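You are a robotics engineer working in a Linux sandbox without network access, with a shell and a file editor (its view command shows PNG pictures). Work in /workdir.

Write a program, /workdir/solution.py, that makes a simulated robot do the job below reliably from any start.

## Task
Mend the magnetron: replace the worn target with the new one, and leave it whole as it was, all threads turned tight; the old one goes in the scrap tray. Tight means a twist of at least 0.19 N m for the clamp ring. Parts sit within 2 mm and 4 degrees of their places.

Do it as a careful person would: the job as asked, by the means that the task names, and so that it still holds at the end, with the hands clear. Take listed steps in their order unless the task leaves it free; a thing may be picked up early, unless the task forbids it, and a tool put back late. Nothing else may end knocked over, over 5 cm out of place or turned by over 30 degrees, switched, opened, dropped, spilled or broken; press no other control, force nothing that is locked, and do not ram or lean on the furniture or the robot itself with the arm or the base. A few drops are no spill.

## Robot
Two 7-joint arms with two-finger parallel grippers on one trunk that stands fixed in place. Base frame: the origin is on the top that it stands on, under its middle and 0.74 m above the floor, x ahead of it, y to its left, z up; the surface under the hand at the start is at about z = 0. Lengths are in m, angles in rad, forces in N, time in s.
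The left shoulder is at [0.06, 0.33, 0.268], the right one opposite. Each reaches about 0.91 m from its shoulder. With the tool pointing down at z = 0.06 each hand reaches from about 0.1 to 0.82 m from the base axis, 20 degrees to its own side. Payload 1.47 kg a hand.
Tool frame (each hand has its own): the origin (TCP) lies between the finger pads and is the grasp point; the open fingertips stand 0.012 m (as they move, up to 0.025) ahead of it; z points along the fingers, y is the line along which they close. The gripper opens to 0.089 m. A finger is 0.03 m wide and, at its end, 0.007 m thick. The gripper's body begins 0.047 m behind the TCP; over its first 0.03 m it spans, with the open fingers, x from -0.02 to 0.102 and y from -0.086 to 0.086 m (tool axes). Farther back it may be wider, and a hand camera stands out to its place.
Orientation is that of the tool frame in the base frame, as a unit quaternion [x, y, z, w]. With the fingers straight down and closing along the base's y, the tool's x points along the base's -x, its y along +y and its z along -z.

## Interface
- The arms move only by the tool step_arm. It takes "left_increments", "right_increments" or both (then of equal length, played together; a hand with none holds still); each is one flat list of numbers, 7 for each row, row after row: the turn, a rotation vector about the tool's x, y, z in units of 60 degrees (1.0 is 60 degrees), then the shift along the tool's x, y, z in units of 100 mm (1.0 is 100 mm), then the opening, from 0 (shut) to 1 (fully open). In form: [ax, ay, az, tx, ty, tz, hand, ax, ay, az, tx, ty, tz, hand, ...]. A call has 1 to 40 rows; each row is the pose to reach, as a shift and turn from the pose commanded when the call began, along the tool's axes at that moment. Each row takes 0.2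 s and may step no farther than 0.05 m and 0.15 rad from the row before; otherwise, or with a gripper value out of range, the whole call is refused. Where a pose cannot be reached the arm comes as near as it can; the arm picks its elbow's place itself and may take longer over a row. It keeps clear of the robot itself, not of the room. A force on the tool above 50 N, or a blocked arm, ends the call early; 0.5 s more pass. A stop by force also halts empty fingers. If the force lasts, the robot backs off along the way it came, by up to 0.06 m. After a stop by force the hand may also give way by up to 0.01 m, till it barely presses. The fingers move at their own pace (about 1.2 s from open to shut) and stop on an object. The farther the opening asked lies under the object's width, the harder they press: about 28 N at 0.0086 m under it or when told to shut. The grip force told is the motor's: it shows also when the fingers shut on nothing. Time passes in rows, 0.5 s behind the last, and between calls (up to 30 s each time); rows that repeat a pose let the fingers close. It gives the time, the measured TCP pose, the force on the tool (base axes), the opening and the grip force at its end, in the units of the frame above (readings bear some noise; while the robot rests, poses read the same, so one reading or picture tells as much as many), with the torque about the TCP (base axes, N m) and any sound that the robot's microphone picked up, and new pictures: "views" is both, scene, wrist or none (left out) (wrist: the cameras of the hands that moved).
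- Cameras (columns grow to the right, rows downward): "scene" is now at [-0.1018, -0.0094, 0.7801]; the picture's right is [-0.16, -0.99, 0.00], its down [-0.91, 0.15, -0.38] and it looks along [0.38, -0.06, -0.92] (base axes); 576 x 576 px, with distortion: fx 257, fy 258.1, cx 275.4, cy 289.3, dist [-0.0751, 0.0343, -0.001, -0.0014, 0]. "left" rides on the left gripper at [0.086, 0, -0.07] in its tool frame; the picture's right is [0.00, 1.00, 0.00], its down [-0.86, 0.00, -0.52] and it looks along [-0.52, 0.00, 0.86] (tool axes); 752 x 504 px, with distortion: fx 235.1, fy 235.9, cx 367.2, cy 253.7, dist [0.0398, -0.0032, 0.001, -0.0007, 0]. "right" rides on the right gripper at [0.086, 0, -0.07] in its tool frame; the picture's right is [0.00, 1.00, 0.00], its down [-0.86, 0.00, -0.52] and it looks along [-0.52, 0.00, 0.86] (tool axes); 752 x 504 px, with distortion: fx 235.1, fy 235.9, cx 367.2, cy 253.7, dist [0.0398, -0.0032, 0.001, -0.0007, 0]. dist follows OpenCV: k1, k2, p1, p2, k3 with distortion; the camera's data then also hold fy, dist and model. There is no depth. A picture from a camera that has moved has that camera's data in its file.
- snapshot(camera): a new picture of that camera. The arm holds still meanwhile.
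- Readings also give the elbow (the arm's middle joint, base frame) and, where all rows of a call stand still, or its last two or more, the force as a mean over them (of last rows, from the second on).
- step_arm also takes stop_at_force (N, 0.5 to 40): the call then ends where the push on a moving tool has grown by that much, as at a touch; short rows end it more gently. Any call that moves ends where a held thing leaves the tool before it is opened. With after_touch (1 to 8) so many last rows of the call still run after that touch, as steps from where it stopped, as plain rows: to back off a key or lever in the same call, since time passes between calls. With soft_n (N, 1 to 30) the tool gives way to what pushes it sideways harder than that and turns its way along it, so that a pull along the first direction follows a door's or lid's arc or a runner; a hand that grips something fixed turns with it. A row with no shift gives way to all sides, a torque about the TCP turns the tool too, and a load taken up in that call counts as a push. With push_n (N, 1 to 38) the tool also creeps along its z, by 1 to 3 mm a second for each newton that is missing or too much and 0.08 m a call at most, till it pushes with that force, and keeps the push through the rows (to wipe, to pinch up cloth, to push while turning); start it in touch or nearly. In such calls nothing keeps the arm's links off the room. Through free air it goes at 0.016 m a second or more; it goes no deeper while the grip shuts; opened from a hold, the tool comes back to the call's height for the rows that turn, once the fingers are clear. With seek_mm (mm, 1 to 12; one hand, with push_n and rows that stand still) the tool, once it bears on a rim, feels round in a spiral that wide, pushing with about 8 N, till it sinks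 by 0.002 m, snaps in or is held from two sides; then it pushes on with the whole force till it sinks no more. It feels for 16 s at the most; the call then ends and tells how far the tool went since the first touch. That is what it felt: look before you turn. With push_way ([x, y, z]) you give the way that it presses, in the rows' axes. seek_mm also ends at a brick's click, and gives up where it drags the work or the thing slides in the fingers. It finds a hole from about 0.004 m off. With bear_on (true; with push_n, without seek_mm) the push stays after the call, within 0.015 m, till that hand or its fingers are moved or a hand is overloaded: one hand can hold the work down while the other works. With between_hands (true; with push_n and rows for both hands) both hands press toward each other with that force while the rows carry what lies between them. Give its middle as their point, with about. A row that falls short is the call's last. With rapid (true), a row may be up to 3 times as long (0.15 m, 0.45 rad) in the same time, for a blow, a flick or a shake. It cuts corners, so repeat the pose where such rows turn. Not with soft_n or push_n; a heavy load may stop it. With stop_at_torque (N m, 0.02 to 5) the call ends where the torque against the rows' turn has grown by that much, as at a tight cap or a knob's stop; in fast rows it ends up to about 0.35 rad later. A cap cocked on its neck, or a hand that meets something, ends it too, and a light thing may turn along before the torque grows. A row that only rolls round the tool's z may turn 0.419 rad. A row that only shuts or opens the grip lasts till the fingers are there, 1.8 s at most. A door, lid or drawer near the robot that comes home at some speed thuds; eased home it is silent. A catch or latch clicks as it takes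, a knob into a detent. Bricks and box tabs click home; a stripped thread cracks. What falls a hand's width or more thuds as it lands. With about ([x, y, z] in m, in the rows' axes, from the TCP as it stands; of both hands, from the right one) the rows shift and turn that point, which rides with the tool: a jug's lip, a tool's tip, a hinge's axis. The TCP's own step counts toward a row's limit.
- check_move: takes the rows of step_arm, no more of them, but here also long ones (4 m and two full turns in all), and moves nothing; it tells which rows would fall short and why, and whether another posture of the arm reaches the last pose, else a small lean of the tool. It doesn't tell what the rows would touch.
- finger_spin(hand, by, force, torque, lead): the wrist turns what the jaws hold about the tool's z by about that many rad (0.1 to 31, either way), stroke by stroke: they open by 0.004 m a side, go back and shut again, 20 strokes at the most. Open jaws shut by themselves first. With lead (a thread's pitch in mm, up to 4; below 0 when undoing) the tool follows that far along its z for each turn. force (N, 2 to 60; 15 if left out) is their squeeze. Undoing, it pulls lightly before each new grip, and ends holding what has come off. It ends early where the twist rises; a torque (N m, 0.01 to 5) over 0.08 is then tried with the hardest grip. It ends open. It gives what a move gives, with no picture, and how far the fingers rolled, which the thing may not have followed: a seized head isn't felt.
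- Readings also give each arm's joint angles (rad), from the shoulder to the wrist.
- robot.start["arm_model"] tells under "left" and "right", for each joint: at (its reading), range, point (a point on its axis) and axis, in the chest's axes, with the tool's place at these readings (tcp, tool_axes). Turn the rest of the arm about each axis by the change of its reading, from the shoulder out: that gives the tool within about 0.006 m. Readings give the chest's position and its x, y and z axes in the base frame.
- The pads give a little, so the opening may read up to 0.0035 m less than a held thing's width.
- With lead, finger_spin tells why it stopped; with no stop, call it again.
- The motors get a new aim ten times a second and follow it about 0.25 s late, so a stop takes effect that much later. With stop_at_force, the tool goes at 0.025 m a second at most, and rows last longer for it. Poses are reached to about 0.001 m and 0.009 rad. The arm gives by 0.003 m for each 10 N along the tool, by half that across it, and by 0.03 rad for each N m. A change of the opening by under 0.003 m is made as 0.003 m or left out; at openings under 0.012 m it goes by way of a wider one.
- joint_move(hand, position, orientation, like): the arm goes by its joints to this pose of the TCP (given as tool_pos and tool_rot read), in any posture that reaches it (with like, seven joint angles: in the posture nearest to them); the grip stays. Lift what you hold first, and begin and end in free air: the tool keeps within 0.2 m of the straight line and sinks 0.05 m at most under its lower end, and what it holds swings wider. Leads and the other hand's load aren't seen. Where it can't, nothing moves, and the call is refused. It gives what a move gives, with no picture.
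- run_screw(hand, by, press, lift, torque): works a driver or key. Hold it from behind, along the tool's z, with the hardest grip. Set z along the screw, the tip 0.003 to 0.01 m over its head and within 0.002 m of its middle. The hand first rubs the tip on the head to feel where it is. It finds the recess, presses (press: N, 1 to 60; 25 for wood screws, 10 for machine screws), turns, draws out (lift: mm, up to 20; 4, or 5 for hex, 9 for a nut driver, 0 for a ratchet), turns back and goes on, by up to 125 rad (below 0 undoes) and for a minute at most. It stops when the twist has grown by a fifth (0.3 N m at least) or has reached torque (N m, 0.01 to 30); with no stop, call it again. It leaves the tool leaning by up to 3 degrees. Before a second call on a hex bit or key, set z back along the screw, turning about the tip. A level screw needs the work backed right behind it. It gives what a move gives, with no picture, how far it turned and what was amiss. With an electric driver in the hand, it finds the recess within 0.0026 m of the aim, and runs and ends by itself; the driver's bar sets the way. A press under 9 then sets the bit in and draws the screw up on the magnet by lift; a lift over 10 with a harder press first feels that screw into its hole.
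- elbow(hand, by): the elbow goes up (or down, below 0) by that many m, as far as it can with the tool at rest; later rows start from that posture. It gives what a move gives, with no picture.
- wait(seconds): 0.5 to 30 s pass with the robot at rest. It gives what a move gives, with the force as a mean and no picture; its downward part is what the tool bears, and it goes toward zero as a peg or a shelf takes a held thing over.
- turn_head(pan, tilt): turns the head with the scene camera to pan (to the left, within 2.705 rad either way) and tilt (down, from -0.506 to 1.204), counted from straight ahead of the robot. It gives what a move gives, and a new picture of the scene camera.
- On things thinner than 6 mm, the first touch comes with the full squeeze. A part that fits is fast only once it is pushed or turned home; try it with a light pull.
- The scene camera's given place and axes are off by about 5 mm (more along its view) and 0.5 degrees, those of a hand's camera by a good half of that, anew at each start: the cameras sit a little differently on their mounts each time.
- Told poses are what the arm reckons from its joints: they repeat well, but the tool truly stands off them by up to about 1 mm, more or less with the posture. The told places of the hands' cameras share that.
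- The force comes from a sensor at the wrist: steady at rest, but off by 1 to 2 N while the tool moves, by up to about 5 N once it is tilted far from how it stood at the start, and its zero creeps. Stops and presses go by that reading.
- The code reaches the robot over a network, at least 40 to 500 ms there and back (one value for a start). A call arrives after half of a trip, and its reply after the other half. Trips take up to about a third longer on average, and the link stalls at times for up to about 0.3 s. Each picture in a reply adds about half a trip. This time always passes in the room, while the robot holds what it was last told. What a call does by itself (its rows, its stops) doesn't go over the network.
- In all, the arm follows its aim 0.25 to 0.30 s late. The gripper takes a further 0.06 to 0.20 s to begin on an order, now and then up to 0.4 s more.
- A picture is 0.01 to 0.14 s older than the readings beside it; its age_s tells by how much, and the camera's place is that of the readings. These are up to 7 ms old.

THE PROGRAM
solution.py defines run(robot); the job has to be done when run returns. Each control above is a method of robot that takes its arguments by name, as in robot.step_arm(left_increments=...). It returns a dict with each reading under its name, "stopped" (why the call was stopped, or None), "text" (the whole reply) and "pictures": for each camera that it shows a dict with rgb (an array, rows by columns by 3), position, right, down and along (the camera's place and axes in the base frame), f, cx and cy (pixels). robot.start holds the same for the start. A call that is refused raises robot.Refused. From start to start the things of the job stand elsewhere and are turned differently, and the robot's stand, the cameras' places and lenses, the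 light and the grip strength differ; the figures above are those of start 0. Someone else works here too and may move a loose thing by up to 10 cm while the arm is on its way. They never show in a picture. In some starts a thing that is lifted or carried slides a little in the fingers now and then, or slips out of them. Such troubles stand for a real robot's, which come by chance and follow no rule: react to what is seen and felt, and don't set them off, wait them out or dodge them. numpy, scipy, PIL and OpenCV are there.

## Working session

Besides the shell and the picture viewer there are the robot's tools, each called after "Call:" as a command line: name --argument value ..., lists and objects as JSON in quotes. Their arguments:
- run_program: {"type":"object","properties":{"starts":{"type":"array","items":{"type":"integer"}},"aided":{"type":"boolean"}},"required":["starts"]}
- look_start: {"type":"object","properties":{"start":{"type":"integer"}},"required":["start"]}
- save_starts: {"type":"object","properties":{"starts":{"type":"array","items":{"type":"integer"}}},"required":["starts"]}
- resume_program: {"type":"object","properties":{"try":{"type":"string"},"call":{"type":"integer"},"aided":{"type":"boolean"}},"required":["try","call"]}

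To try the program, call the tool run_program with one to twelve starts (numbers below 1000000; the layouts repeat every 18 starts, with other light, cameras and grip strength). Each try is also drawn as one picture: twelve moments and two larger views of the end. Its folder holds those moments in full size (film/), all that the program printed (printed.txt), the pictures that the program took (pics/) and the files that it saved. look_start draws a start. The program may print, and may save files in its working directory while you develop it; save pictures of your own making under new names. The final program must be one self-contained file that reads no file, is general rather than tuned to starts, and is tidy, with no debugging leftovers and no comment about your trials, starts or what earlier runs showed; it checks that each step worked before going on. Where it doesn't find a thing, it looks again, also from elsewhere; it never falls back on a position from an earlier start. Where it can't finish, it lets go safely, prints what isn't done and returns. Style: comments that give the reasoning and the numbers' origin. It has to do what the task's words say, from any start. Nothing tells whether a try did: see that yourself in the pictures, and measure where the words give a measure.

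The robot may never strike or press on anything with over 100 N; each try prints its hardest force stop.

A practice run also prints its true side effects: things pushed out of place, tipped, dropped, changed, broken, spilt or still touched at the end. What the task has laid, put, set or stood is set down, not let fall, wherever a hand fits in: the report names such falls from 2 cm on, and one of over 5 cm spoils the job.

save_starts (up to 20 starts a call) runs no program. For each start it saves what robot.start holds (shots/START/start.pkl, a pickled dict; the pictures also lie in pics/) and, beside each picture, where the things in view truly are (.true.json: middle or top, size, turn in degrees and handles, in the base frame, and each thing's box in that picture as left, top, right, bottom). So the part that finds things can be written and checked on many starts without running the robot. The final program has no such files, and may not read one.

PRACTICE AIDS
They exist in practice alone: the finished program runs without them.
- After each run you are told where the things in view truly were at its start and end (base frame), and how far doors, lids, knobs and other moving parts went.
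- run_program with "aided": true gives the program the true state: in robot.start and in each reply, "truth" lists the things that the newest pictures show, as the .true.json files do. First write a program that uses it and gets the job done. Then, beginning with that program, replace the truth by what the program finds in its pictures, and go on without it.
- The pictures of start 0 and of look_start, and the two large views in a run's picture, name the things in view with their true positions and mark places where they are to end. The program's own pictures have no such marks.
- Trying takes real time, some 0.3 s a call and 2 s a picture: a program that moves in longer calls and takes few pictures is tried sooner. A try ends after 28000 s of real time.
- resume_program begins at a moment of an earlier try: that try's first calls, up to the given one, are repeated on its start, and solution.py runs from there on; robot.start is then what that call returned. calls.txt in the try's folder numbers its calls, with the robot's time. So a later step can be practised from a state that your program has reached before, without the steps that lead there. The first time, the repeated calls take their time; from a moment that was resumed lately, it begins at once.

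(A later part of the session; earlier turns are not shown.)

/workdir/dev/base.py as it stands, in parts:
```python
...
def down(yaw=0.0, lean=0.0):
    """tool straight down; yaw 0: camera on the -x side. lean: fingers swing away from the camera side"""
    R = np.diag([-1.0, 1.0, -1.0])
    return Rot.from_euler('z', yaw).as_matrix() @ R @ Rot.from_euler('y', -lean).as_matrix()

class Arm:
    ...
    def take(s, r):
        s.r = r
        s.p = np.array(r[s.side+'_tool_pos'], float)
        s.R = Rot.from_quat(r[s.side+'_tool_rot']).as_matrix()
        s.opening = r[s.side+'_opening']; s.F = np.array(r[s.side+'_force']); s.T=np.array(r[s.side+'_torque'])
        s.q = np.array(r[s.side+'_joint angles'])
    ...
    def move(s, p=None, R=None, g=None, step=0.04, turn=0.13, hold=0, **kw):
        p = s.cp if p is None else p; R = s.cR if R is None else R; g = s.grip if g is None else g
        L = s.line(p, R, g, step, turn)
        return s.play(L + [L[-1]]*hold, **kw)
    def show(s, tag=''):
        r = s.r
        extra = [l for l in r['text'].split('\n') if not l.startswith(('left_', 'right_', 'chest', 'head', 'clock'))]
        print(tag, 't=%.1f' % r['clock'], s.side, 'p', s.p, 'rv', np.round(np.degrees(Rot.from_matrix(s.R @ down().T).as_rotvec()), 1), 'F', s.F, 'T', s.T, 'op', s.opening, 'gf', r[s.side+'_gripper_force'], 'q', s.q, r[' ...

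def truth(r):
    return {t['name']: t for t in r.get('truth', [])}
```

Call:
run_program --starts '[0]' --aided true

```text
start 0: the program ran to its end; ended at 23 s after 12 calls; force stops 0; side effects: none; picture: runs/002_start0/film.png
truly, at the start (base frame, m): new target middle [0.273, -0.216, 0.023], turned -113.0 degrees; clamp ring middle [0.15, -0.1, 0.121], turned -90.0 degrees; ground shield middle [0.15, -0.1, 0.11], turned -90.0 degrees; worn target middle [0.15, -0.1, 0.123], turned -90.0 degrees; scrap top [0.19, 0.14, 0.004], turned -90.0 degrees; target rest middle [0.27, -0.215, 0.009], turned -113.0 degrees; leaflet middle [0.487, -0.003, 0.133], turned -85.0 degrees; scrap tray middle [0.19, 0.14, 0.011], turned -90.0 degrees
truly, at the end (base frame, m): new target middle [0.273, -0.216, 0.023], turned -113.0 degrees; clamp ring middle [0.15, -0.1, 0.121], turned -90.0 degrees; ground shield middle [0.15, -0.1, 0.11], turned -90.0 degrees; worn target middle [0.15, -0.1, 0.123], turned -90.0 degrees; scrap top [0.19, 0.14, 0.004], turned -90.0 degrees; scrap tray middle [0.19, 0.14, 0.011], turned -90.0 degrees; target rest middle [0.27, -0.215, 0.009], turned -113.0 degrees; leaflet middle [0.487, -0.003, 0.133], turned -85.0 degrees
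f 0.0 q [ 0.639 -0.264  0.316  2.388 -0.4    0.782 -1.932] None ["left joints allow a turn about the tool's z of: [1.222, -5.934]"]
leaf t=7.5 left p [ 0.3599 -0.1001  0.2354] rv [  0.  -25.8   0.2] F [-0.1 -0.3 -0.8] T [ 0.02 -0.07  0.03] op 0.0887 gf 0.1 q [ 0.674  0.045  0.433  2.058 -0.543  0.906 -1.723] None ["left joints allow a turn about the tool's z of: [1.222, -4.712]"]
 t=10.0 left p [ 0.3004 -0.0505  0.2998] rv [ 0.1 -0.2 -0.2] F [ 0.1 -0.1  0.1] T [0.01 0.02 0.  ] op 0.0887 gf 0.2 q [ 0.627 -0.106  0.363  1.944  0.037  1.297 -2.168] None ["left joints allow a turn about the tool's z of: [0.873, -5.236]"]
 t=13.7 left p [ 0.2009 -0.0501  0.2496] rv [  0.3   0.3 -90.2] F [ 0.1 -0.2 -0.2] T [0.03 0.02 0.01] op 0.0887 gf 0.1 q [ 2.506 -0.569 -1.084  2.185 -0.518  1.292 -3.061] None ["left joints allow a turn about the tool's z of: [0.349, -6.283]"]
 t=15.3 left p [ 0.1498 -0.0996  0.1999] rv [  0.1   0.1 -89.8] F [-0.1  0.1  0.1] T [-0.01  0.   -0.01] op 0.0887 gf 0.0 q [ 2.798 -0.346 -1.339  2.185 -0.384  1.075 -3.046] None ["left joints allow a turn about the tool's z of: [0.349, -6.283]"]
 t=16.8 left p [ 0.1503 -0.0999  0.1554] rv [  0.3   0.3 -89.8] F [ 0.   0.  -0.1] T [ 0.   -0.02  0.  ] op 0.0887 gf 0.0 q [ 2.967 -0.367 -1.536  2.248 -0.45   0.962 -3.005] None ["left joints allow a turn about the tool's z of: [0.349, -6.283]"]
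 t=18.0 left p [ 0.1509 -0.1132  0.1565] rv [ -0.3  -0.1 -90.2] F [0.  0.3 0. ] T [-0.04  0.    0.01] op 0.0887 gf 0.1 q [ 3.06  -0.501 -1.583  2.192 -0.593  1.025 -2.902] None ['left hand out of reach, approached as far as the arm can: row 1 (row 1: joint 1 at its end (1 is at the shoulder); short by 0.016 m and 0.0 rad)', "left joints allow a turn about the tool's z of: [0.175, -6.109]"]
 t=19.4 left p [ 0.1496 -0.0999  0.2008] rv [ -0.3  -0.4 -90. ] F [-0.1 -0.3  0. ] T [0.04 0.01 0.  ] op 0.0887 gf 0.0 q [ 2.875 -0.506 -1.36   2.18  -0.553  1.134 -2.916] None ["left joints allow a turn about the tool's z of: [0.349, -6.283]"]
 t=21.2 left p [ 0.1495 -0.0197  0.2004] rv [-22.5 -22.7 -87.8] F [-0.4 -0.9  0. ] T [ 0.12 -0.05  0.03] op 0.0887 gf 0.1 q [ 2.124 -0.995 -0.929  2.815 -1.004  0.733 -2.749] None ["left joints allow a turn about the tool's z of: [0.349, -6.283]"]
 t=22.6 left p [ 0.1501 -0.0303  0.0903] rv [-22.5 -22.5 -87.6] F [-0.5 -1.3  0.1] T [ 0.17 -0.07  0.05] op 0.0887 gf 0.2 q [ 2.375 -0.475 -1.428  2.794 -1.513  0.157 -2.36 ] None ["left joints allow a turn about the tool's z of: [0.698, -6.283]"]
```

```bash
cd /workdir; ls runs/002_start0 runs/002_start0/*/; head -30 runs/002_start0/printed.txt | cut -c1-300; cat runs/002_start0/calls.txt | cut -c1-200
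```

```text
runs/002_start0:
calls.txt
film
film.png
pics
printed.txt
solution.py

runs/002_start0/film/:
00_0s.png
01_0s.png
02_6s.png
03_6s.png
04_14s.png
05_14s.png
06_19s.png
07_19s.png
08_23s.png
09_23s.png
10_23s.png
11_23s.png

runs/002_start0/pics/:
000_left.json
000_left.png
000_right.json
000_right.png
000_scene.json
000_scene.png
001_left.json
001_left.png
002_left.json
002_left.png
003_left.json
003_left.png
005_left.json
005_left.png
009_left.json
009_left.png
010_left.json
010_left.png
011_left.json
011_left.png
015_left.json
015_left.png
015_scene.json
015_scene.png
['Refused', 'start']
leaf t=1.5 left p [ 3.605e-01 -3.000e-04  3.601e-01] rv [  0.2 -22.8   0. ] F [-0.4 -0.1 -0.9] T [ 0.01 -0.1   0.  ] op 0.0887 gf 0.1 q [ 0.677 -0.312  0.265  2.066 -0.264  1.154 -2.122] None ["left joints allow a turn about the tool's z of: [1.047, -5.934]"]
clock: 1.5
left_tool_pos: [0.3605, -0.0003, 0.3601]
left_tool_rot: [0.0, 0.98, 0.002, 0.198]
left_force: [-0.4, -0.1, -0.9]
left_torque: [0.01, -0.1, 0.0]
left_opening: 0.0887
left_gripper_force: 0.1
left_joint angles: [0.677, -0.312, 0.265, 2.066, -0.264, 1.154, -2.122]
left_elbow: [0.0189, 0.3451, 0.5621]
right_tool_pos: [0.3635, -0.2867, 0.3309]
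right_tool_rot: [0.0, 1.0, 0.0, 0.0]
right_force: [0.1, -0.1, 0.1]
right_torque: [0.01, 0.01, 0.0]
right_opening: 0.0887
right_gripper_force: 0.0
right_joint angles: [1.229, -0.871, -0.684, 2.241, -0.506, 1.634, -2.435]
right_elbow: [0.025, -0.5269, 0.4881]
left joints allow a turn about the tool's z of: [1.047, -5.934]
chest position: [-0.0001, -0.0, 0.2679]
chest axes: [[1.0, 0.0, 0.0], [0.0, 1.0, 0.0], [0.0, 0.0, 1.0]]
head pan, tilt: [-0.159, 1.178]
leaf t=3.5 left p [0.3597 0.0999 0.2357] rv [ -0.1 -25.5   0.1] F [-0.2 -0.2 -1.1] T [ 0.02 -0.1   0.02] op 0.0887 gf 0.0 q [ 0.637 -0.553  0.147  2.644 -0.342  0.747 -2.149] None ["left joints allow a turn about the tool's z of: [1.222, -6.109]"]
leaf t=5.9 left p [0.3603 0.0004 0.2351] rv [  0.  -25.5   0.1] F [-0.2  0.2 -1.5] T [-0.02 -0.11  0.  ] op 0.0887 gf 0.0 q [ 0.639 -0.264  0.316  2.388 -0.4    0.782 -1.932] None ["left joints allow a turn about the tool's z of: [1.222, -5.934]"]
leaf t=7.5 left p [ 0.3599 -0.1001  0.2354] rv [  0.  -25.8   0.2] F [-0.1 -0.3 -0.8] T [ 0.02 -0.07  0.03] op 0.0887 gf 0.1 q [ 0.674  0.045  0.433  2.058 -0.543  0.906 -1.723] None ["left joints allow a turn about the tool's z of: [1.222, -4.712]"]
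 t=10.0 left p [ 0.3004 -0.0505  0.2998] rv [ 0.1 -0.2 -0.2] F [ 0.1 -0.1  0.1] T [0.01 0.02 0.  ] op 0.0887 gf 0.2 q [ 0.627 -0.106  0.363  1.944  0.037  1.297 -2.168] None ["left joints allow a turn about the tool's z of: [0.873, -5.236]"]
 t=13.7 left p [ 0.2009 -0.0501  0.2496] rv [  0.3   0.3 -90.2] F [ 0.1 -0.2 -0.2] T [0.03 0.02 0.01] op 0.0887 gf 0.1 q [ 2.506 -0.569 -1.084  2.185 -0.518  1.292 -3.061] None ["left joints allow a turn about the tool's z of: [0.349, -6.283]"]
 t=15.3 left p [ 0.1498 -0.0996  0.1999] rv [  0.1   0.1 -89.8] F [-0.1  0.1  0.1] T [-0.01  0.   -0.01] op 0.0887 gf 0.0 q [ 2.798 -0.346 -1.339  2.185 -0.384  1.075 -3.046] None ["left joints allow a turn about the tool's z of: [0.349, -6.283]"]
 t=16.8 left p [ 0.1503 -0.0999  0.1554] rv [  0.3   0.3 -89.8] F [ 0.   0.  -0.1] T [ 0.   -0.02  0.  ] op 0.0887 gf 0.0 q [ 2.967 -0.367 -1.536  2.248 -0.45   0.962 -3.005] None ["left joints allow a turn about the tool's z of: [0.349, -6.283]"]
1 1.5 s step_arm
2 3.5 s step_arm
3 5.9 s step_arm
4 7.5 s step_arm
5 10.0 s step_arm
6 13.7 s step_arm
7 15.3 s step_arm
8 16.8 s step_arm
9 18.0 s step_arm
10 19.4 s step_arm
11 21.2 s step_arm
12 22.6 s step_arm
```

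```bash
cd /workdir; cat > dev/mont.py <<'EOF'
import sys, cv2, numpy as np
# mont.py out cols scale file[:x0,y0,x1,y1][:r] ...
out, cols, sc = sys.argv[1], int(sys.argv[2]), float(sys.argv[3])
ims=[]
for a in sys.argv[4:]:
    parts=a.split(':'); im=cv2.imread(parts[0])
    for p in parts[1:]:
        if p=='r': im=im[::-1,::-1]
        else:
            x0,y0,x1,y1=map(int,p.split(',')); im=im[y0:y1,x0:x1]
    ims.append(cv2.resize(np.ascontiguousarray(im),None,fx=sc,fy=sc,interpolation=cv2.INTER_CUBIC if sc>1 else cv2.INTER_AREA))
h=max(i.shape[0] for i in ims); w=max(i.shape[1] for i in ims)
rows=(len(ims)+cols-1)//cols
W=np.zeros((rows*h,cols*w,3),np.uint8)
for k,i in enumerate(ims): W[k//cols*h:k//cols*h+i.shape[0],k%cols*w:k%cols*w+i.shape[1]]=i
cv2.imwrite(out,W)
EOF
P=runs/002_start0/pics; python3 dev/mont.py /tmp/a.png 1 1.8 $P/003_left.png:r;  python3 dev/mont.py /tmp/b.png 2 1 $P/009_left.png $P/010_left.png $P/011_left.png $P/015_left.png
```

```text
(no output)
```

View /tmp/a.png

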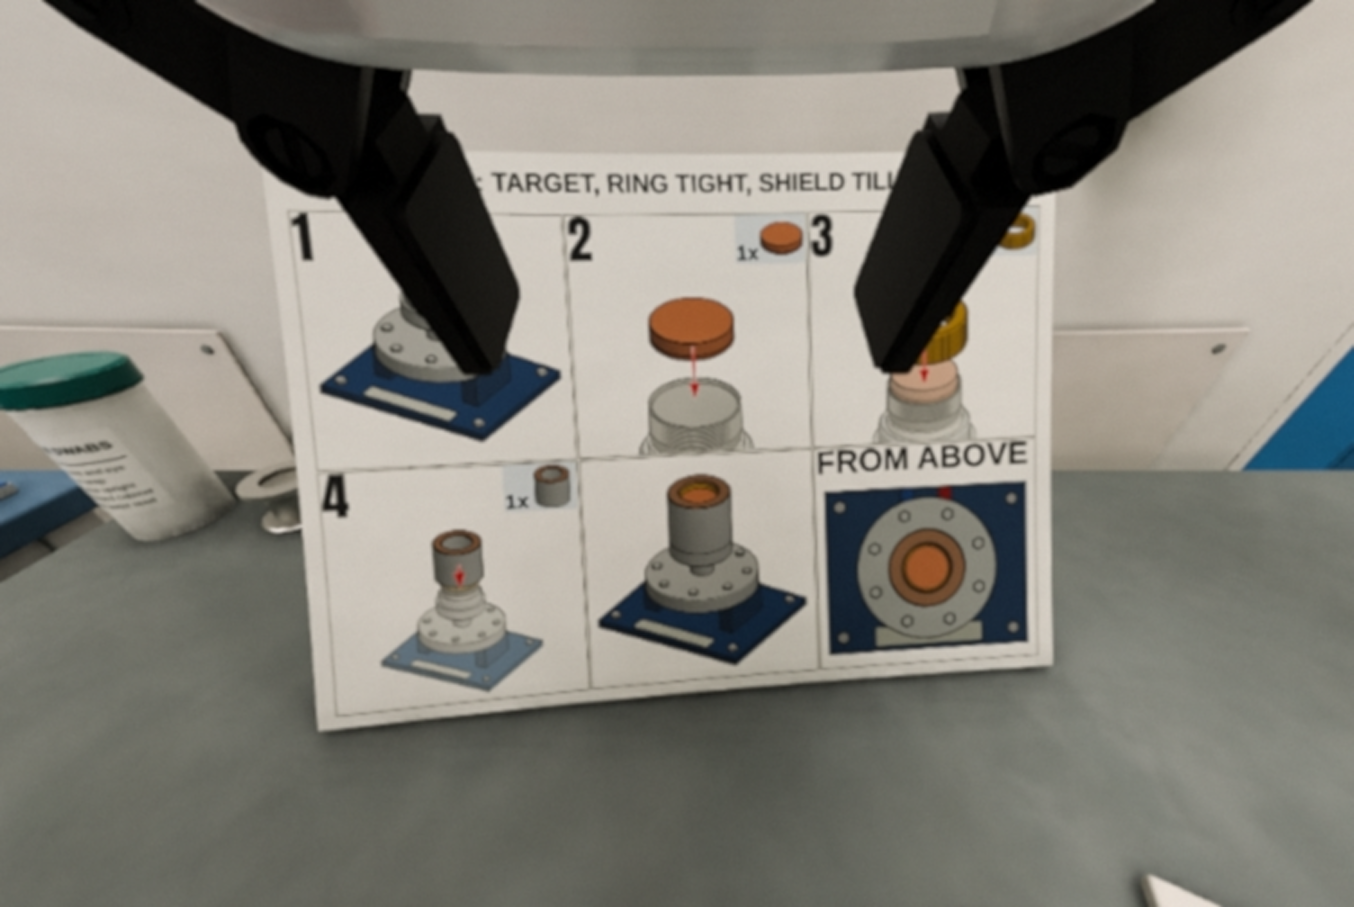

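View /tmp/b.png

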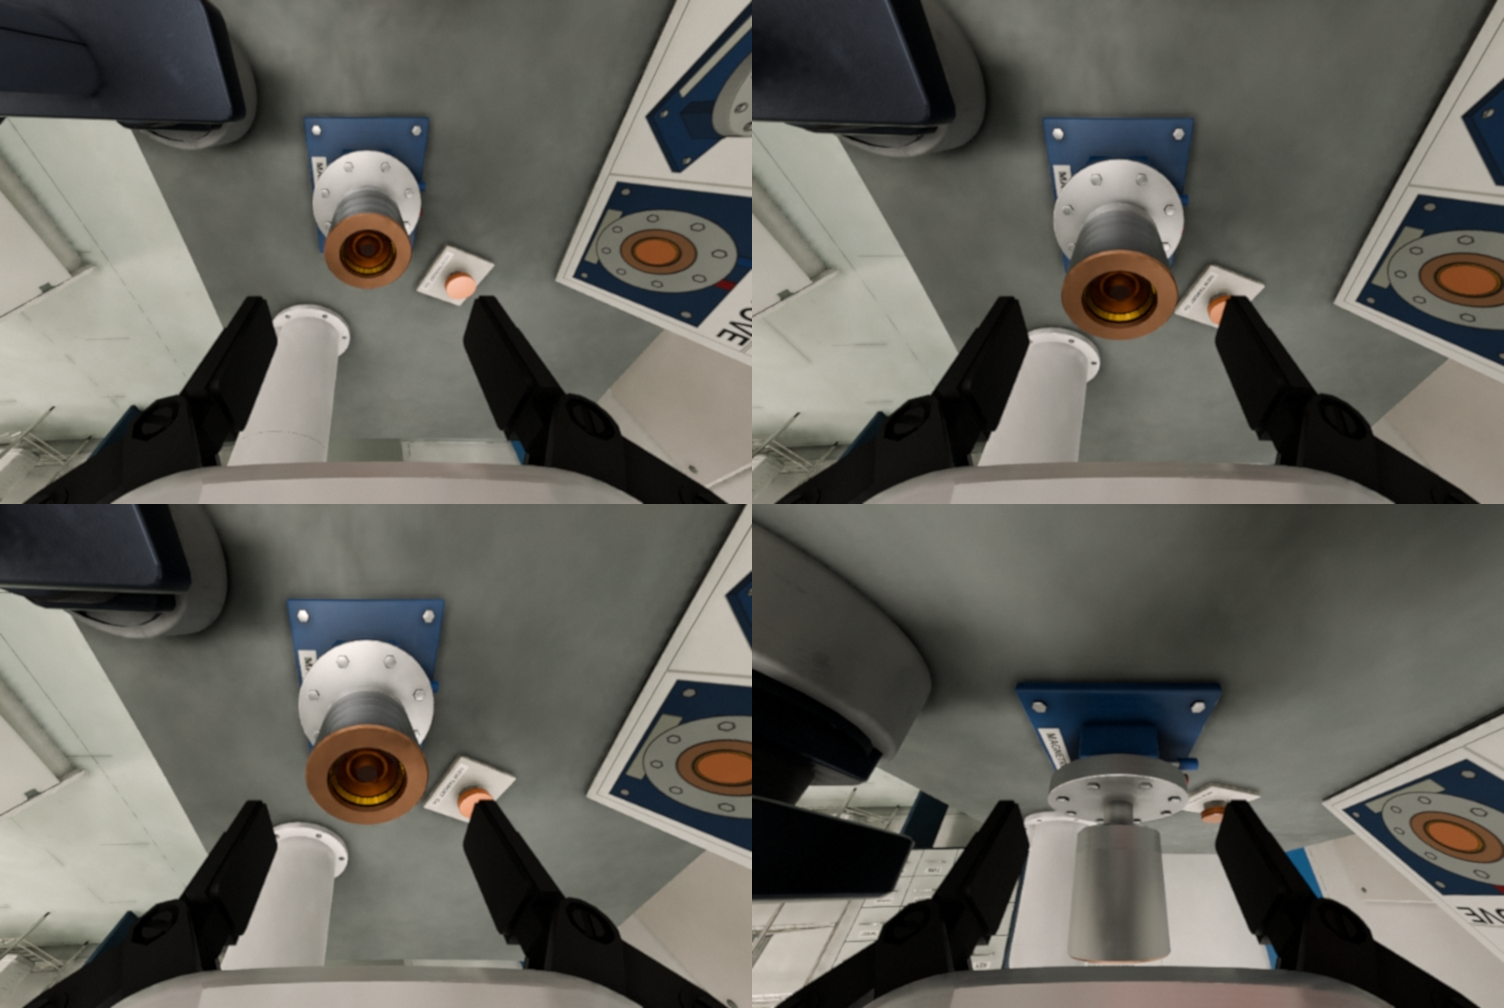

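```bash
cd /workdir; P=runs/002_start0/pics; python3 dev/mont.py /tmp/a.png 2 2.0 $P/002_left.png:200,80,600,420:r $P/005_left.png:150,80,550,420:r; python3 dev/mont.py /tmp/b.png 2 4 $P/010_left.png:280,180,460,350 $P/015_left.png:280,290,460,470
```

```text
(no output)
```

View /tmp/a.png

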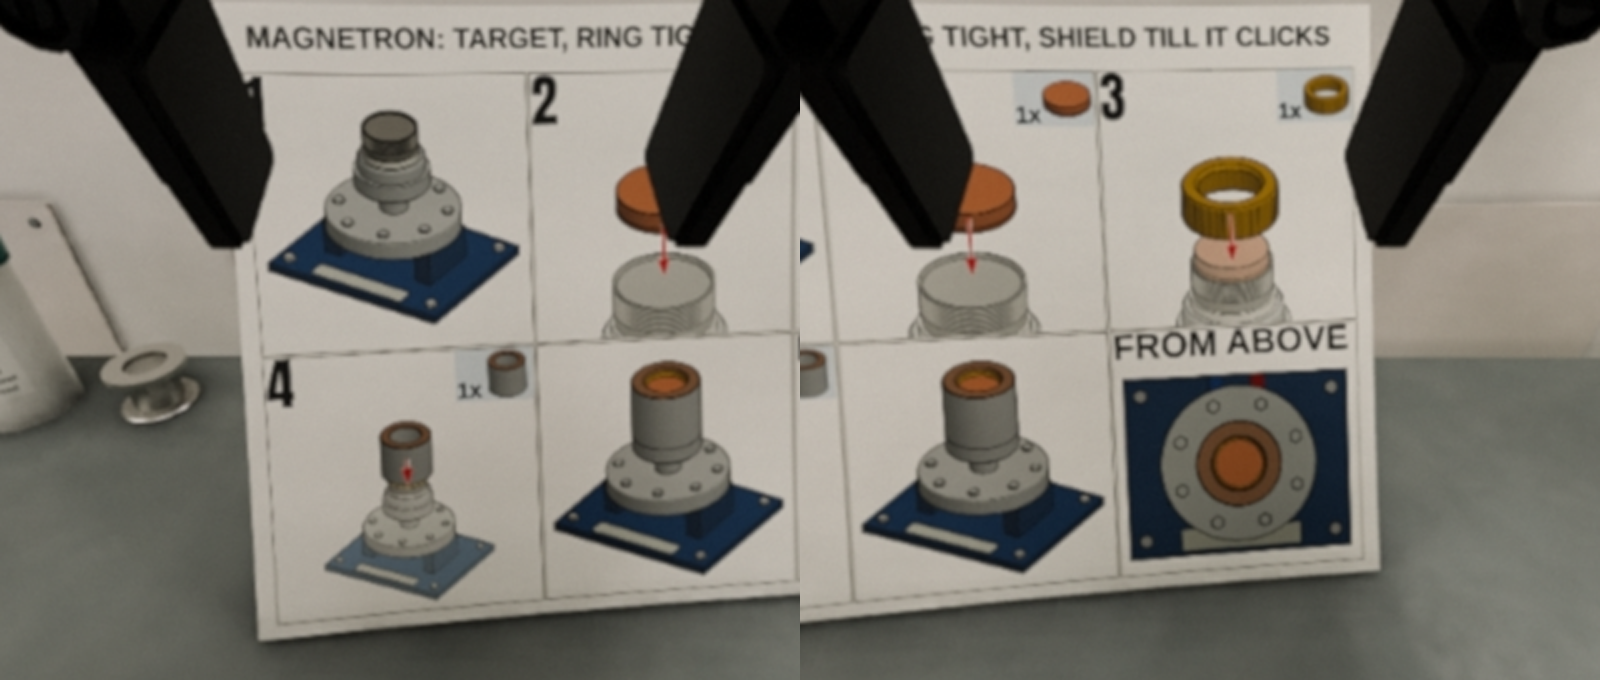

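View /tmp/b.png

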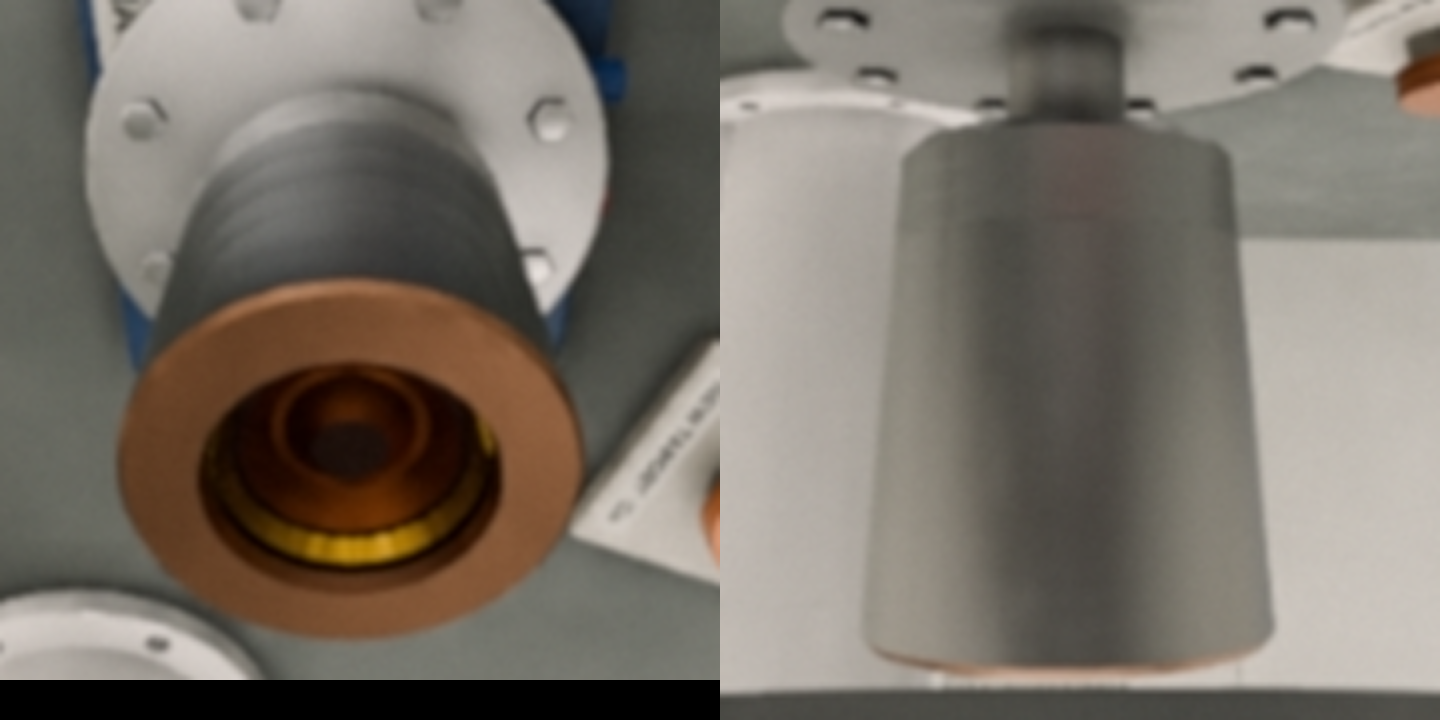

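```bash
cd /workdir; cat > dev/kin0.py <<'EOF'
class Kin:
    def __init__(s, start, side):
        m = start['arm_model'][side]
        s.at = np.array(m['at']); s.lim = np.array(m['range'])
        C = np.array(start['chest axes'], float).T; c = np.array(start['chest position'], float)
        s.pt = np.array(m['point']) @ C.T + c
        s.ax = np.array(m['axis']) @ C.T; s.ax /= np.linalg.norm(s.ax, axis=1)[:, None]
        s.tcp = C @ np.array(m['tcp']) + c
        s.R = Rot.from_matrix(C @ np.array(m['tool_axes']).T).as_matrix()
    def fk(s, q):
        R, t = np.eye(3), np.zeros(3); P, A = [], []
        for i in range(7):
            p, a = R @ s.pt[i] + t, R @ s.ax[i]
            P.append(p); A.append(a)
            Q = cv2.Rodrigues(a*(q[i]-s.at[i]))[0]
            R, t = Q @ R, Q @ (t-p) + p
        return R @ s.tcp + t, R @ s.R, np.array(P), np.array(A)
    def ik(s, p, R, q0, pull=None, n=100):
        q = np.array(q0, float)
        for it in range(n):
            p1, R1, P, A = s.fk(q)
            e = np.r_[p-p1, 0.3*cv2.Rodrigues(R @ R1.T)[0].ravel()]
            J = np.vstack([np.cross(A, p1-P).T, 0.3*A.T])
            Ji = J.T @ np.linalg.inv(J @ J.T + 1e-4*np.eye(6))
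            dq = Ji @ e
            if pull is not None and it < n-15: dq += 0.3*(np.eye(7)-Ji @ J) @ (-pull*q)
            elif np.linalg.norm(e) < 1e-5: break
            q = np.clip(q + dq*min(1, 0.3/np.abs(dq).max()), s.lim[:, 0], s.lim[:, 1])
        return q, np.linalg.norm(e)
EOF
cat dev/base.py dev/kin0.py > /tmp/k.py; cat >> /tmp/k.py <<'EOF'
np.set_printoptions(precision=4, suppress=True, linewidth=150)
for st in (0,5):
  d=pickle.load(open(f'shots/{st}/start.pkl','rb'))
  for side in ('left','right'):
    K=Kin(d,side)
    p,R,P,A=K.fk(np.zeros(7)); print(side,p,'\n',R,'\n',np.c_[P,A])
K=Kin(pickle.load(open(f'shots/0/start.pkl','rb')),'left')
for q,p in [([ 2.375,-0.475,-1.428,2.794,-1.513,0.157,-2.36 ],[0.1501,-0.0303,0.0903]),([2.967,-0.367,-1.536,2.248,-0.45,0.962,-3.005],[ 0.1503,-0.0999,0.1554])]:
    print(K.fk(np.array(q))[0]-p)
print(K.ik(np.array([0.15,-0.1,0.2]),down(np.radians(100)),[1.3,0,0,1.5,0,1.5,0],np.array([0,0,1,0,1,0,0])))
EOF
python3 /tmp/k.py
```

```text
left [-0.0412  0.33    1.1502] 
 [[-1.      0.0005  0.    ]
 [-0.0005 -1.     -0.0001]
 [ 0.     -0.0001  1.    ]] 
 [[ 0.0598  0.33    0.2679  0.      0.     -1.    ]
 [ 0.0598  0.33    0.2679 -0.0005  1.      0.    ]
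 [ 0.0597  0.33    0.5609  0.0001  0.     -1.    ]
 [ 0.1123  0.3301  0.5609 -0.0005  1.     -0.    ]
 [ 0.0348  0.33    0.9034  0.      0.     -1.    ]
 [ 0.0348  0.33    0.9034 -0.0005  1.      0.    ]
 [-0.0412  0.33    1.0004 -0.      0.0001 -1.    ]]
right [-0.041  -0.3302  1.1501] 
 [[-1.      0.0003  0.0001]
 [-0.0003 -1.     -0.0001]
 [ 0.     -0.0001  1.    ]] 
 [[ 0.06   -0.33    0.2679  0.      0.      1.    ]
 [ 0.06   -0.33    0.2679 -0.0004  1.      0.    ]
 [ 0.0601 -0.33    0.5609  0.0001  0.      1.    ]
 [ 0.1125 -0.33    0.5609 -0.0004  1.      0.0001]
 [ 0.035  -0.3301  0.9034  0.     -0.0001  1.    ]
 [ 0.035  -0.3301  0.9034 -0.0004  1.      0.0002]
 [-0.041  -0.3302  1.0003  0.0001 -0.0001  1.    ]]
left [-0.0408  0.33    1.1502] 
 [[-1.      0.0001 -0.0001]
 [-0.0001 -1.      0.    ]
 [-0.0001  0.      1.    ]] 
 [[ 0.0601  0.33    0.2679  0.      0.     -1.    ]
 [ 0.0601  0.33    0.2679 -0.0001  1.      0.    ]
 [ 0.0601  0.33    0.5609  0.0001 -0.0001 -1.    ]
 [ 0.1126  0.33    0.5609 -0.0001  1.     -0.    ]
 [ 0.0351  0.3301  0.9035  0.0001 -0.0001 -1.    ]
 [ 0.0351  0.3301  0.9035 -0.0001  1.     -0.0001]
 [-0.0408  0.3301  1.0004  0.0001 -0.     -1.    ]]
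right [-0.0411 -0.3301  1.1502] 
 [[-1.      0.     -0.0001]
 [-0.     -1.     -0.    ]
 [-0.0001 -0.      1.    ]] 
 [[ 0.0601 -0.33    0.2679  0.      0.      1.    ]
 [ 0.0601 -0.33    0.2679  0.0001  1.      0.    ]
 [ 0.0601 -0.33    0.5609 -0.0001  0.0001  1.    ]
 [ 0.1125 -0.33    0.561  -0.      1.      0.    ]
 [ 0.035  -0.33    0.9035 -0.      0.      1.    ]
 [ 0.035  -0.33    0.9035  0.      1.      0.    ]
 [-0.041  -0.33    1.0005 -0.0001 -0.      1.    ]]
[ 0.0005 -0.0001  0.0002]
[-0.      0.0001 -0.0005]
(array([ 1.3645, -0.0685,  0.    ,  2.2018, -0.    ,  1.0083, -0.0321]), np.float64(1.0668167813859055e-12))
```

```bash
cd /workdir; cat > dev/e2.py <<'EOF'
def jm(A, K, p, R):
    base = K.pt[0]; az = np.arctan2(p[1]-base[1], p[0]-base[0]) * K.ax[0][2]
    q, e = K.ik(np.array(p), R, [az,0,0,1.8,0,1.3,0], np.array([0,0,1,0,1,0,0]))
    r = A.robot.joint_move(hand=A.side, position=[float(v) for v in p], orientation=[float(v) for v in Rot.from_matrix(R).as_quat()], like=[float(v) for v in q])
    A.take(r); A.cp, A.cR = np.array(p, float), R
    A.show('jm'); print('  want', q.round(3))
def tr(r, names=('ground shield','clamp ring','worn target','new target')):
    T = truth(r)
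    for n in names:
        if n in T: print('    ', n, T[n]['centre'], T[n]['yaw'], T[n]['tilt'])
def run(robot):
    np.set_printoptions(precision=4, suppress=True, linewidth=200)
    L = Arm(robot, 'left'); Rr = Arm(robot, 'right'); K = Kin(robot.start, 'left'); KR = Kin(robot.start, 'right')
    jm(Rr, KR, [0.25, -0.62, 0.3], down(np.radians(123)))
    Y = down(np.radians(135))
    jm(L, K, [0.25, 0.0, 0.3], Y)
    P = np.array([0.29, 0.0, 0.0])
    L.move(P+[0,0,0.04])
    for w in (0.0887, 0.07, 0.058, 0.049, 0.038, 0.02, 0.0):
        L.move(P+[0,0,0.032], g=w/0.0887, hold=4)
        L.move(P+[0,0,0.005], step=0.001, stop_at_force=3); L.show('touch %g' % w)
    L.move(P+[0,0,0.04]); L.move(P+[0,0,0.2], g=1)
    M = np.array([0.15, -0.1, 0.0])
    r = L.move(M+[0,0,0.2], views='wrist'); L.show(); tr(r)
    r = L.move(M+[0,0,0.125], views='wrist'); L.show()
    r = L.move(g=0.045/0.0887, hold=1, views='wrist'); L.show('grip'); tr(r)
    for k in range(14):
        r = L.move(L.cp+[0,0,0.001], hold=1); L.show('pull')
    r = L.move(M+[0,0,0.2], step=0.005, views='both', stop_at_force=30); L.show(); tr(r)
    L.move(P+[0,0,0.2]); L.show()
    L.move(P+[0,0,0.05]); L.show()
    r = L.move(P+[0,0,0.03], step=0.001, stop_at_force=3, views='wrist'); L.show('down'); tr(r)
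    L.move(g=1); L.move(P+[0,0,0.2])
    r = L.move(M+[0,0,0.2], views='wrist'); L.show(); tr(r)
    r = L.move(M+[0,0,0.14], views='wrist'); L.show(); tr(r)
    L.move(M+[0,0,0.2])
    L.move(M+[0.04,-0.04,0.2], down(np.radians(135), 0.45)); L.show()
    L.move(M+[0.03,-0.03,0.12], views='wrist'); L.show()
    L.move(M+[0.04,-0.04,0.2]); L.move(M+[0,0,0.2], Y); L.show()
EOF
cat dev/base.py dev/kin0.py dev/e2.py > solution.py
```

```text
(no output)
```

Call:
run_program --starts '[0]' --aided true

```text
start 0: the program ran to its end; ended at 97 s after 49 calls; force stops 0; side effects: none; picture: runs/003_start0/film.png
truly, at the start (base frame, m): new target middle [0.273, -0.216, 0.023], turned -113.0 degrees; clamp ring middle [0.15, -0.1, 0.121], turned -90.0 degrees; ground shield middle [0.15, -0.1, 0.11], turned -90.0 degrees; worn target middle [0.15, -0.1, 0.123], turned -90.0 degrees; scrap top [0.19, 0.14, 0.004], turned -90.0 degrees; target rest middle [0.27, -0.215, 0.009], turned -113.0 degrees; leaflet middle [0.487, -0.003, 0.133], turned -85.0 degrees; scrap tray middle [0.19, 0.14, 0.011], turned -90.0 degrees
truly, at the end (base frame, m): clamp ring middle [0.15, -0.1, 0.121], turned -90.0 degrees; ground shield middle [0.291, -0.003, 0.025], turned -90.0 degrees; worn target middle [0.15, -0.1, 0.123], turned -90.0 degrees; scrap top [0.19, 0.14, 0.004], turned -90.0 degrees; target rest middle [0.27, -0.215, 0.009], turned -113.0 degrees; scrap tray middle [0.19, 0.14, 0.011], turned -90.0 degrees; leaflet middle [0.487, -0.003, 0.133], turned -85.0 degrees
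35. ] F [-0.1  0.  -1.9] T [ 0.   -0.02 -0.01] op 0.058 gf 28.1 q [ 0.822  0.119  0.136  2.492 -0.03   0.531  0.197] None ["left joints allow a turn about the tool's z of: [3.316, -2.967]"]
down t=82.1 left p [ 0.29   -0.0004  0.0398] rv [  0.1   0.  135. ] F [-0.2 -0.2 -2.1] T [ 0.02 -0.02  0.  ] op 0.058 gf 28.1 q [ 0.902  0.147  0.058  2.494 -0.014  0.503  0.187] stopped in row 13 (left hand): the force on the tool changed by as much as was asked; the commanded pose now lies on the row's line, as far along as the tool got ["left joints allow a turn about the tool's z of: [3.316, -2.967]", "stopped in row 13 (left hand): the force on the tool changed by as much as was asked; the commanded pose now lies on the row's line, as far along as the tool got"]
     ground shield [0.291, -0.002, 0.025] -90.0 0
     clamp ring [0.15, -0.1, 0.121] -90.0 0
     new target [0.273, -0.216, 0.023] -113.0 0
 t=87.8 left p [ 0.1496 -0.1     0.1997] rv [  0.3  -0.1 134.9] F [-0.2 -0.1  0.3] T [ 0.02 -0.01 -0.01] op 0.0884 gf 0.0 q [ 1.03  -0.072  0.328  2.201  0.03   1.011  0.555] None ["left joints allow a turn about the tool's z of: [3.491, -2.443]"]
     ground shield [0.291, -0.003, 0.025] -90.0 0
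     clamp ring [0.15, -0.1, 0.121] -90.0 0
     worn target [0.15, -0.1, 0.123] -90.0 0
     new target [0.273, -0.216, 0.023] -113.0 0
 t=89.2 left p [ 0.1498 -0.0998  0.1386] rv [  0.3  -0.1 134.9] F [-0.1 -0.1  0.1] T [ 0.   -0.01  0.  ] op 0.0884 gf 0.0 q [ 1.025  0.023  0.34   2.288 -0.007  0.834  0.583] None ["left joints allow a turn about the tool's z of: [3.491, -2.443]"]
     ground shield [0.291, -0.003, 0.025] -90.0 0
     clamp ring [0.15, -0.1, 0.121] -90.0 0
     worn target [0.15, -0.1, 0.123] -90.0 0
     new target [0.273, -0.216, 0.023] -113.0 0
 t=92.3 left p [ 0.19   -0.1397  0.2003] rv [ 29.9 -12.5 132. ] F [0.8 1.1 0.9] T [-0.21  0.09  0.08] op 0.0884 gf 0.1 q [0.97  0.433 0.3   1.553 0.077 1.573 0.466] None ["left joints allow a turn about the tool's z of: [0.873, -2.618]"]
 t=93.8 left p [ 0.1798 -0.1297  0.1199] rv [ 29.9 -12.5 132.2] F [0.7 0.9 1.2] T [-0.18  0.05  0.07] op 0.0884 gf 0.0 q [0.972 0.471 0.3   1.737 0.066 1.353 0.454] None ["left joints allow a turn about the tool's z of: [4.189, -2.793]"]
 t=97.1 left p [ 0.1502 -0.0997  0.1997] rv [ -0.1   0.1 135. ] F [-0.2 -0.2  0.1] T [ 0.02 -0.04  0.  ] op 0.0884 gf 0.1 q [ 0.997 -0.077  0.36   2.206  0.03   1.005  0.555] None ["left joints allow a turn about the tool's z of: [3.491, -2.443]"]
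```

```bash
cd /workdir; sed -e 's/\["left joints allow[^"]*"/[/' -e 's/ q \[[^]]*\]//' -e 's/the commanded pose now.*//' runs/003_start0/printed.txt | head -52 | cut -c1-230; ls runs/003_start0/pics | grep png; sed -n '30,50p' runs/003_start0/calls.txt | tr '\n' ';'
```

```text
jm t=3.6 right p [ 0.2504 -0.6201  0.3001] rv [  0.3  -0.1 123.1] F [0.2 0.  0.1] T [0.   0.04 0.  ] op 0.0887 gf 0.1 None []
  want [-0.991 -0.451  0.     2.266 -0.     1.326  0.004]
jm t=7.6 left p [0.25   0.0003 0.2996] rv [  0.3  -0.1 135.2] F [ 0.  -0.2  0. ] T [0.02 0.   0.  ] op 0.0887 gf 0.1 None []
  want [ 1.048 -0.332  0.     2.169 -0.     1.305  0.263]
touch 0.0887 t=16.9 left p [ 0.29   -0.0001  0.013 ] rv [  0.1   0.  135.2] F [0.  0.5 0.9] T [-0.03  0.03  0.  ] op 0.0887 gf 0.5 stopped in row 22 (left hand): the force on the tool changed by as much as was asked; 
touch 0.07 t=22.6 left p [ 0.2901 -0.0002  0.0195] rv [  0.1   0.  135.2] F [-0.2  0.1  0.3] T [ 0.   -0.02  0.  ] op 0.0699 gf 0.1 stopped in row 14 (left hand): the force on the tool changed by as much as was asked; 
touch 0.058 t=27.6 left p [0.29   0.0004 0.0221] rv [  0.1   0.  135.2] F [ 0.  -0.1  0.1] T [ 0.02  0.   -0.01] op 0.058 gf 0.1 stopped in row 12 (left hand): the force on the tool changed by as much as was asked; 
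touch 0.049 t=32.4 left p [0.2897 0.0002 0.0235] rv [  0.1   0.  135.2] F [0.  0.1 0.6] T [ 0.01  0.01 -0.01] op 0.0487 gf 0.1 stopped in row 11 (left hand): the force on the tool changed by as much as was asked; 
touch 0.038 t=36.9 left p [ 0.2905 -0.0003  0.025 ] rv [  0.1   0.  135.2] F [-0.3  0.   0.3] T [ 0.   -0.03 -0.01] op 0.038 gf 0.0 stopped in row 9 (left hand): the force on the tool changed by as much as was asked; 
touch 0.02 t=41.0 left p [0.2898 0.0004 0.0258] rv [  0.3   0.  135.2] F [ 0.   0.  -0.1] T [-0.01  0.    0.  ] op 0.02 gf 0.0 stopped in row 8 (left hand): the force on the tool changed by as much as was asked; 
touch 0 t=45.6 left p [ 0.2899 -0.0002  0.0252] rv [  0.3   0.  135.2] F [-0.5  0.1  0.6] T [ 0.03 -0.03  0.  ] op 0.0 gf 22.0 stopped in row 9 (left hand): the force on the tool changed by as much as was asked; 
 t=50.1 left p [ 0.1485 -0.0998  0.1986] rv [  0.3  -0.1 135. ] F [ 0.  -0.4 -0.3] T [0.05 0.   0.  ] op 0.0887 gf 0.1 None []
     ground shield [0.15, -0.1, 0.11] -90.0 0
     clamp ring [0.15, -0.1, 0.121] -90.0 0
     worn target [0.15, -0.1, 0.123] -90.0 0
     new target [0.273, -0.216, 0.023] -113.0 0
 t=51.5 left p [ 0.1492 -0.0992  0.1244] rv [  0.3  -0.1 135. ] F [0.  0.5 0.1] T [-0.06  0.    0.  ] op 0.0887 gf 0.0 None []
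grip t=53.7 left p [ 0.1501 -0.0984  0.1247] rv [  0.3  -0.1 135.1] F [1.5 1.9 1.1] T [ 0.03 -0.04  0.05] op 0.058 gf 28.0 None []
     ground shield [0.15, -0.1, 0.11] -90.0 0
     clamp ring [0.15, -0.1, 0.121] -90.0 0
     worn target [0.15, -0.1, 0.123] -90.0 0
     new target [0.273, -0.216, 0.023] -113.0 0
pull t=55.1 left p [ 0.1501 -0.0984  0.1247] rv [  0.3  -0.1 135.1] F [ 2.3  0.8 -0.2] T [ 0.01 -0.05  0.02] op 0.058 gf 27.9 None []
pull t=56.4 left p [ 0.1501 -0.0984  0.1247] rv [  0.3  -0.1 135.1] F [ 2.7 -0.3 -2.3] T [-0.01 -0.08 -0.01] op 0.058 gf 28.0 None []
pull t=57.6 left p [ 0.1501 -0.0984  0.1247] rv [  0.3  -0.1 135.1] F [ 2.9 -1.5 -4.3] T [-0.04 -0.04  0.01] op 0.058 gf 28.2 None []
pull t=58.9 left p [ 0.1495 -0.0986  0.128 ] rv [  0.   -0.1 135. ] F [ 2.2  1.  -1.7] T [ 0.05 -0.09 -0.02] op 0.058 gf 27.8 None [, 'heard: pop']
pull t=60.1 left p [ 0.1495 -0.0987  0.128 ] rv [  0.3  -0.3 135. ] F [ 1.4  2.  -1.8] T [ 0.09 -0.06  0.02] op 0.058 gf 27.5 None []
pull t=61.4 left p [ 0.1497 -0.0988  0.1284] rv [  0.3  -0.1 135. ] F [ 1.7  1.7 -3.2] T [ 0.07 -0.04  0.01] op 0.058 gf 27.3 None []
pull t=62.6 left p [ 0.1496 -0.0986  0.1299] rv [  0.3  -0.3 135. ] F [ 1.4  2.2 -3.4] T [ 0.1  -0.05  0.  ] op 0.058 gf 27.8 None []
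pull t=63.9 left p [ 0.1496 -0.0986  0.1303] rv [  0.3  -0.3 135. ] F [ 1.5  2.  -3.3] T [ 0.08 -0.04  0.  ] op 0.058 gf 28.1 None []
pull t=65.1 left p [ 0.1496 -0.0987  0.132 ] rv [  0.3  -0.3 135. ] F [ 1.4  2.4 -3.4] T [ 0.09 -0.04  0.  ] op 0.058 gf 28.2 None []
pull t=66.4 left p [ 0.1496 -0.0988  0.1323] rv [  0.3  -0.3 135. ] F [ 1.5  2.4 -3.4] T [ 0.08 -0.05  0.  ] op 0.058 gf 28.3 None []
pull t=67.7 left p [ 0.1495 -0.0997  0.1351] rv [  0.1   0.  135. ] F [ 0.3  0.4 -1.3] T [ 0.05 -0.01  0.  ] op 0.058 gf 27.9 None []
pull t=68.9 left p [ 0.1494 -0.0996  0.1359] rv [  0.1   0.  135. ] F [ 0.1 -0.1 -2.1] T [0.   0.03 0.  ] op 0.058 gf 28.6 None []
pull t=70.2 left p [ 0.1492 -0.0992  0.1366] rv [  0.1   0.  135. ] F [ 0.   0.  -2.1] T [-0.01  0.02 -0.01] op 0.058 gf 27.9 None []
pull t=71.4 left p [ 0.1492 -0.0991  0.1371] rv [  0.1   0.  135. ] F [ 0.1 -0.1 -2.1] T [0.01 0.02 0.  ] op 0.058 gf 28.3 None []
 t=74.8 left p [ 0.1493 -0.0994  0.1995] rv [  0.1   0.  135. ] F [-0.1 -0.2 -2.3] T [ 0.03 -0.01 -0.01] op 0.058 gf 27.3 None []
     ground shield [0.149, -0.101, 0.185] -90.0 0
     clamp ring [0.15, -0.1, 0.121] -90.0 0
     worn target [0.15, -0.1, 0.123] -90.0 0
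     new target [0.273, -0.216, 0.023] -113.0 0
 t=77.1 left p [0.2898 0.0008 0.2   ] rv [  0.3   0.1 135. ] F [-0.5 -0.4 -2.1] T [ 0.05 -0.08  0.  ] op 0.058 gf 28.2 None []
 t=78.8 left p [ 0.2899 -0.0004  0.0494] rv [  0.1   0.  135. ] F [-0.1  0.  -1.9] T [ 0.   -0.02 -0.01] op 0.058 gf 28.1 None []
down t=82.1 left p [ 0.29   -0.0004  0.0398] rv [  0.1   0.  135. ] F [-0.2 -0.2 -2.1] T [ 0.02 -0.02  0.  ] op 0.058 gf 28.1 stopped in row 13 (left hand): the force on the tool changed by as much as was asked; 
     ground shield [0.291, -0.002, 0.025] -90.0 0
     clamp ring [0.15, -0.1, 0.121] -90.0 0
     new target [0.273, -0.216, 0.023] -113.0 0
 t=87.8 left p [ 0.1496 -0.1     0.1997] rv [  0.3  -0.1 134.9] F [-0.2 -0.1  0.3] T [ 0.02 -0.01 -0.01] op 0.0884 gf 0.0 None []
     ground shield [0.291, -0.003, 0.025] -90.0 0
     clamp ring [0.15, -0.1, 0.121] -90.0 0
     worn target [0.15, -0.1, 0.123] -90.0 0
     new target [0.273, -0.216, 0.023] -113.0 0
000_left.png
000_right.png
000_scene.png
027_left.png
028_left.png
029_left.png
048_left.png
048_scene.png
051_left.png
055_left.png
057_left.png
060_left.png
30 63.9 s step_arm;31 65.1 s step_arm;32 66.4 s step_arm;33 67.7 s step_arm;34 68.9 s step_arm;35 70.2 s step_arm;36 71.4 s step_arm;37 74.8 s step_arm;38 77.1 s step_arm;39 78.8 s step_arm;40 82.1 s step_arm;41 83.9 s step_arm;42 85.8 s step_arm;43 87.8 s step_arm;44 89.2 s step_arm;45 90.7 s step_arm;46 92.3 s step_arm;47 93.8 s step_arm;48 95.5 s step_arm;49 97.1 s step_arm;
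```

```bash
cd /workdir; P=runs/003_start0/pics; python3 dev/mont.py /tmp/a.png 3 2 $P/029_left.png:230,170,500,450 $P/048_left.png:230,170,500,450 $P/051_left.png:230,170,500,450 $P/055_left.png:230,120,500,400 $P/057_left.png:230,170,500,450 $P/060_left.png:230,200,500,480
```

```text
(no output)
```

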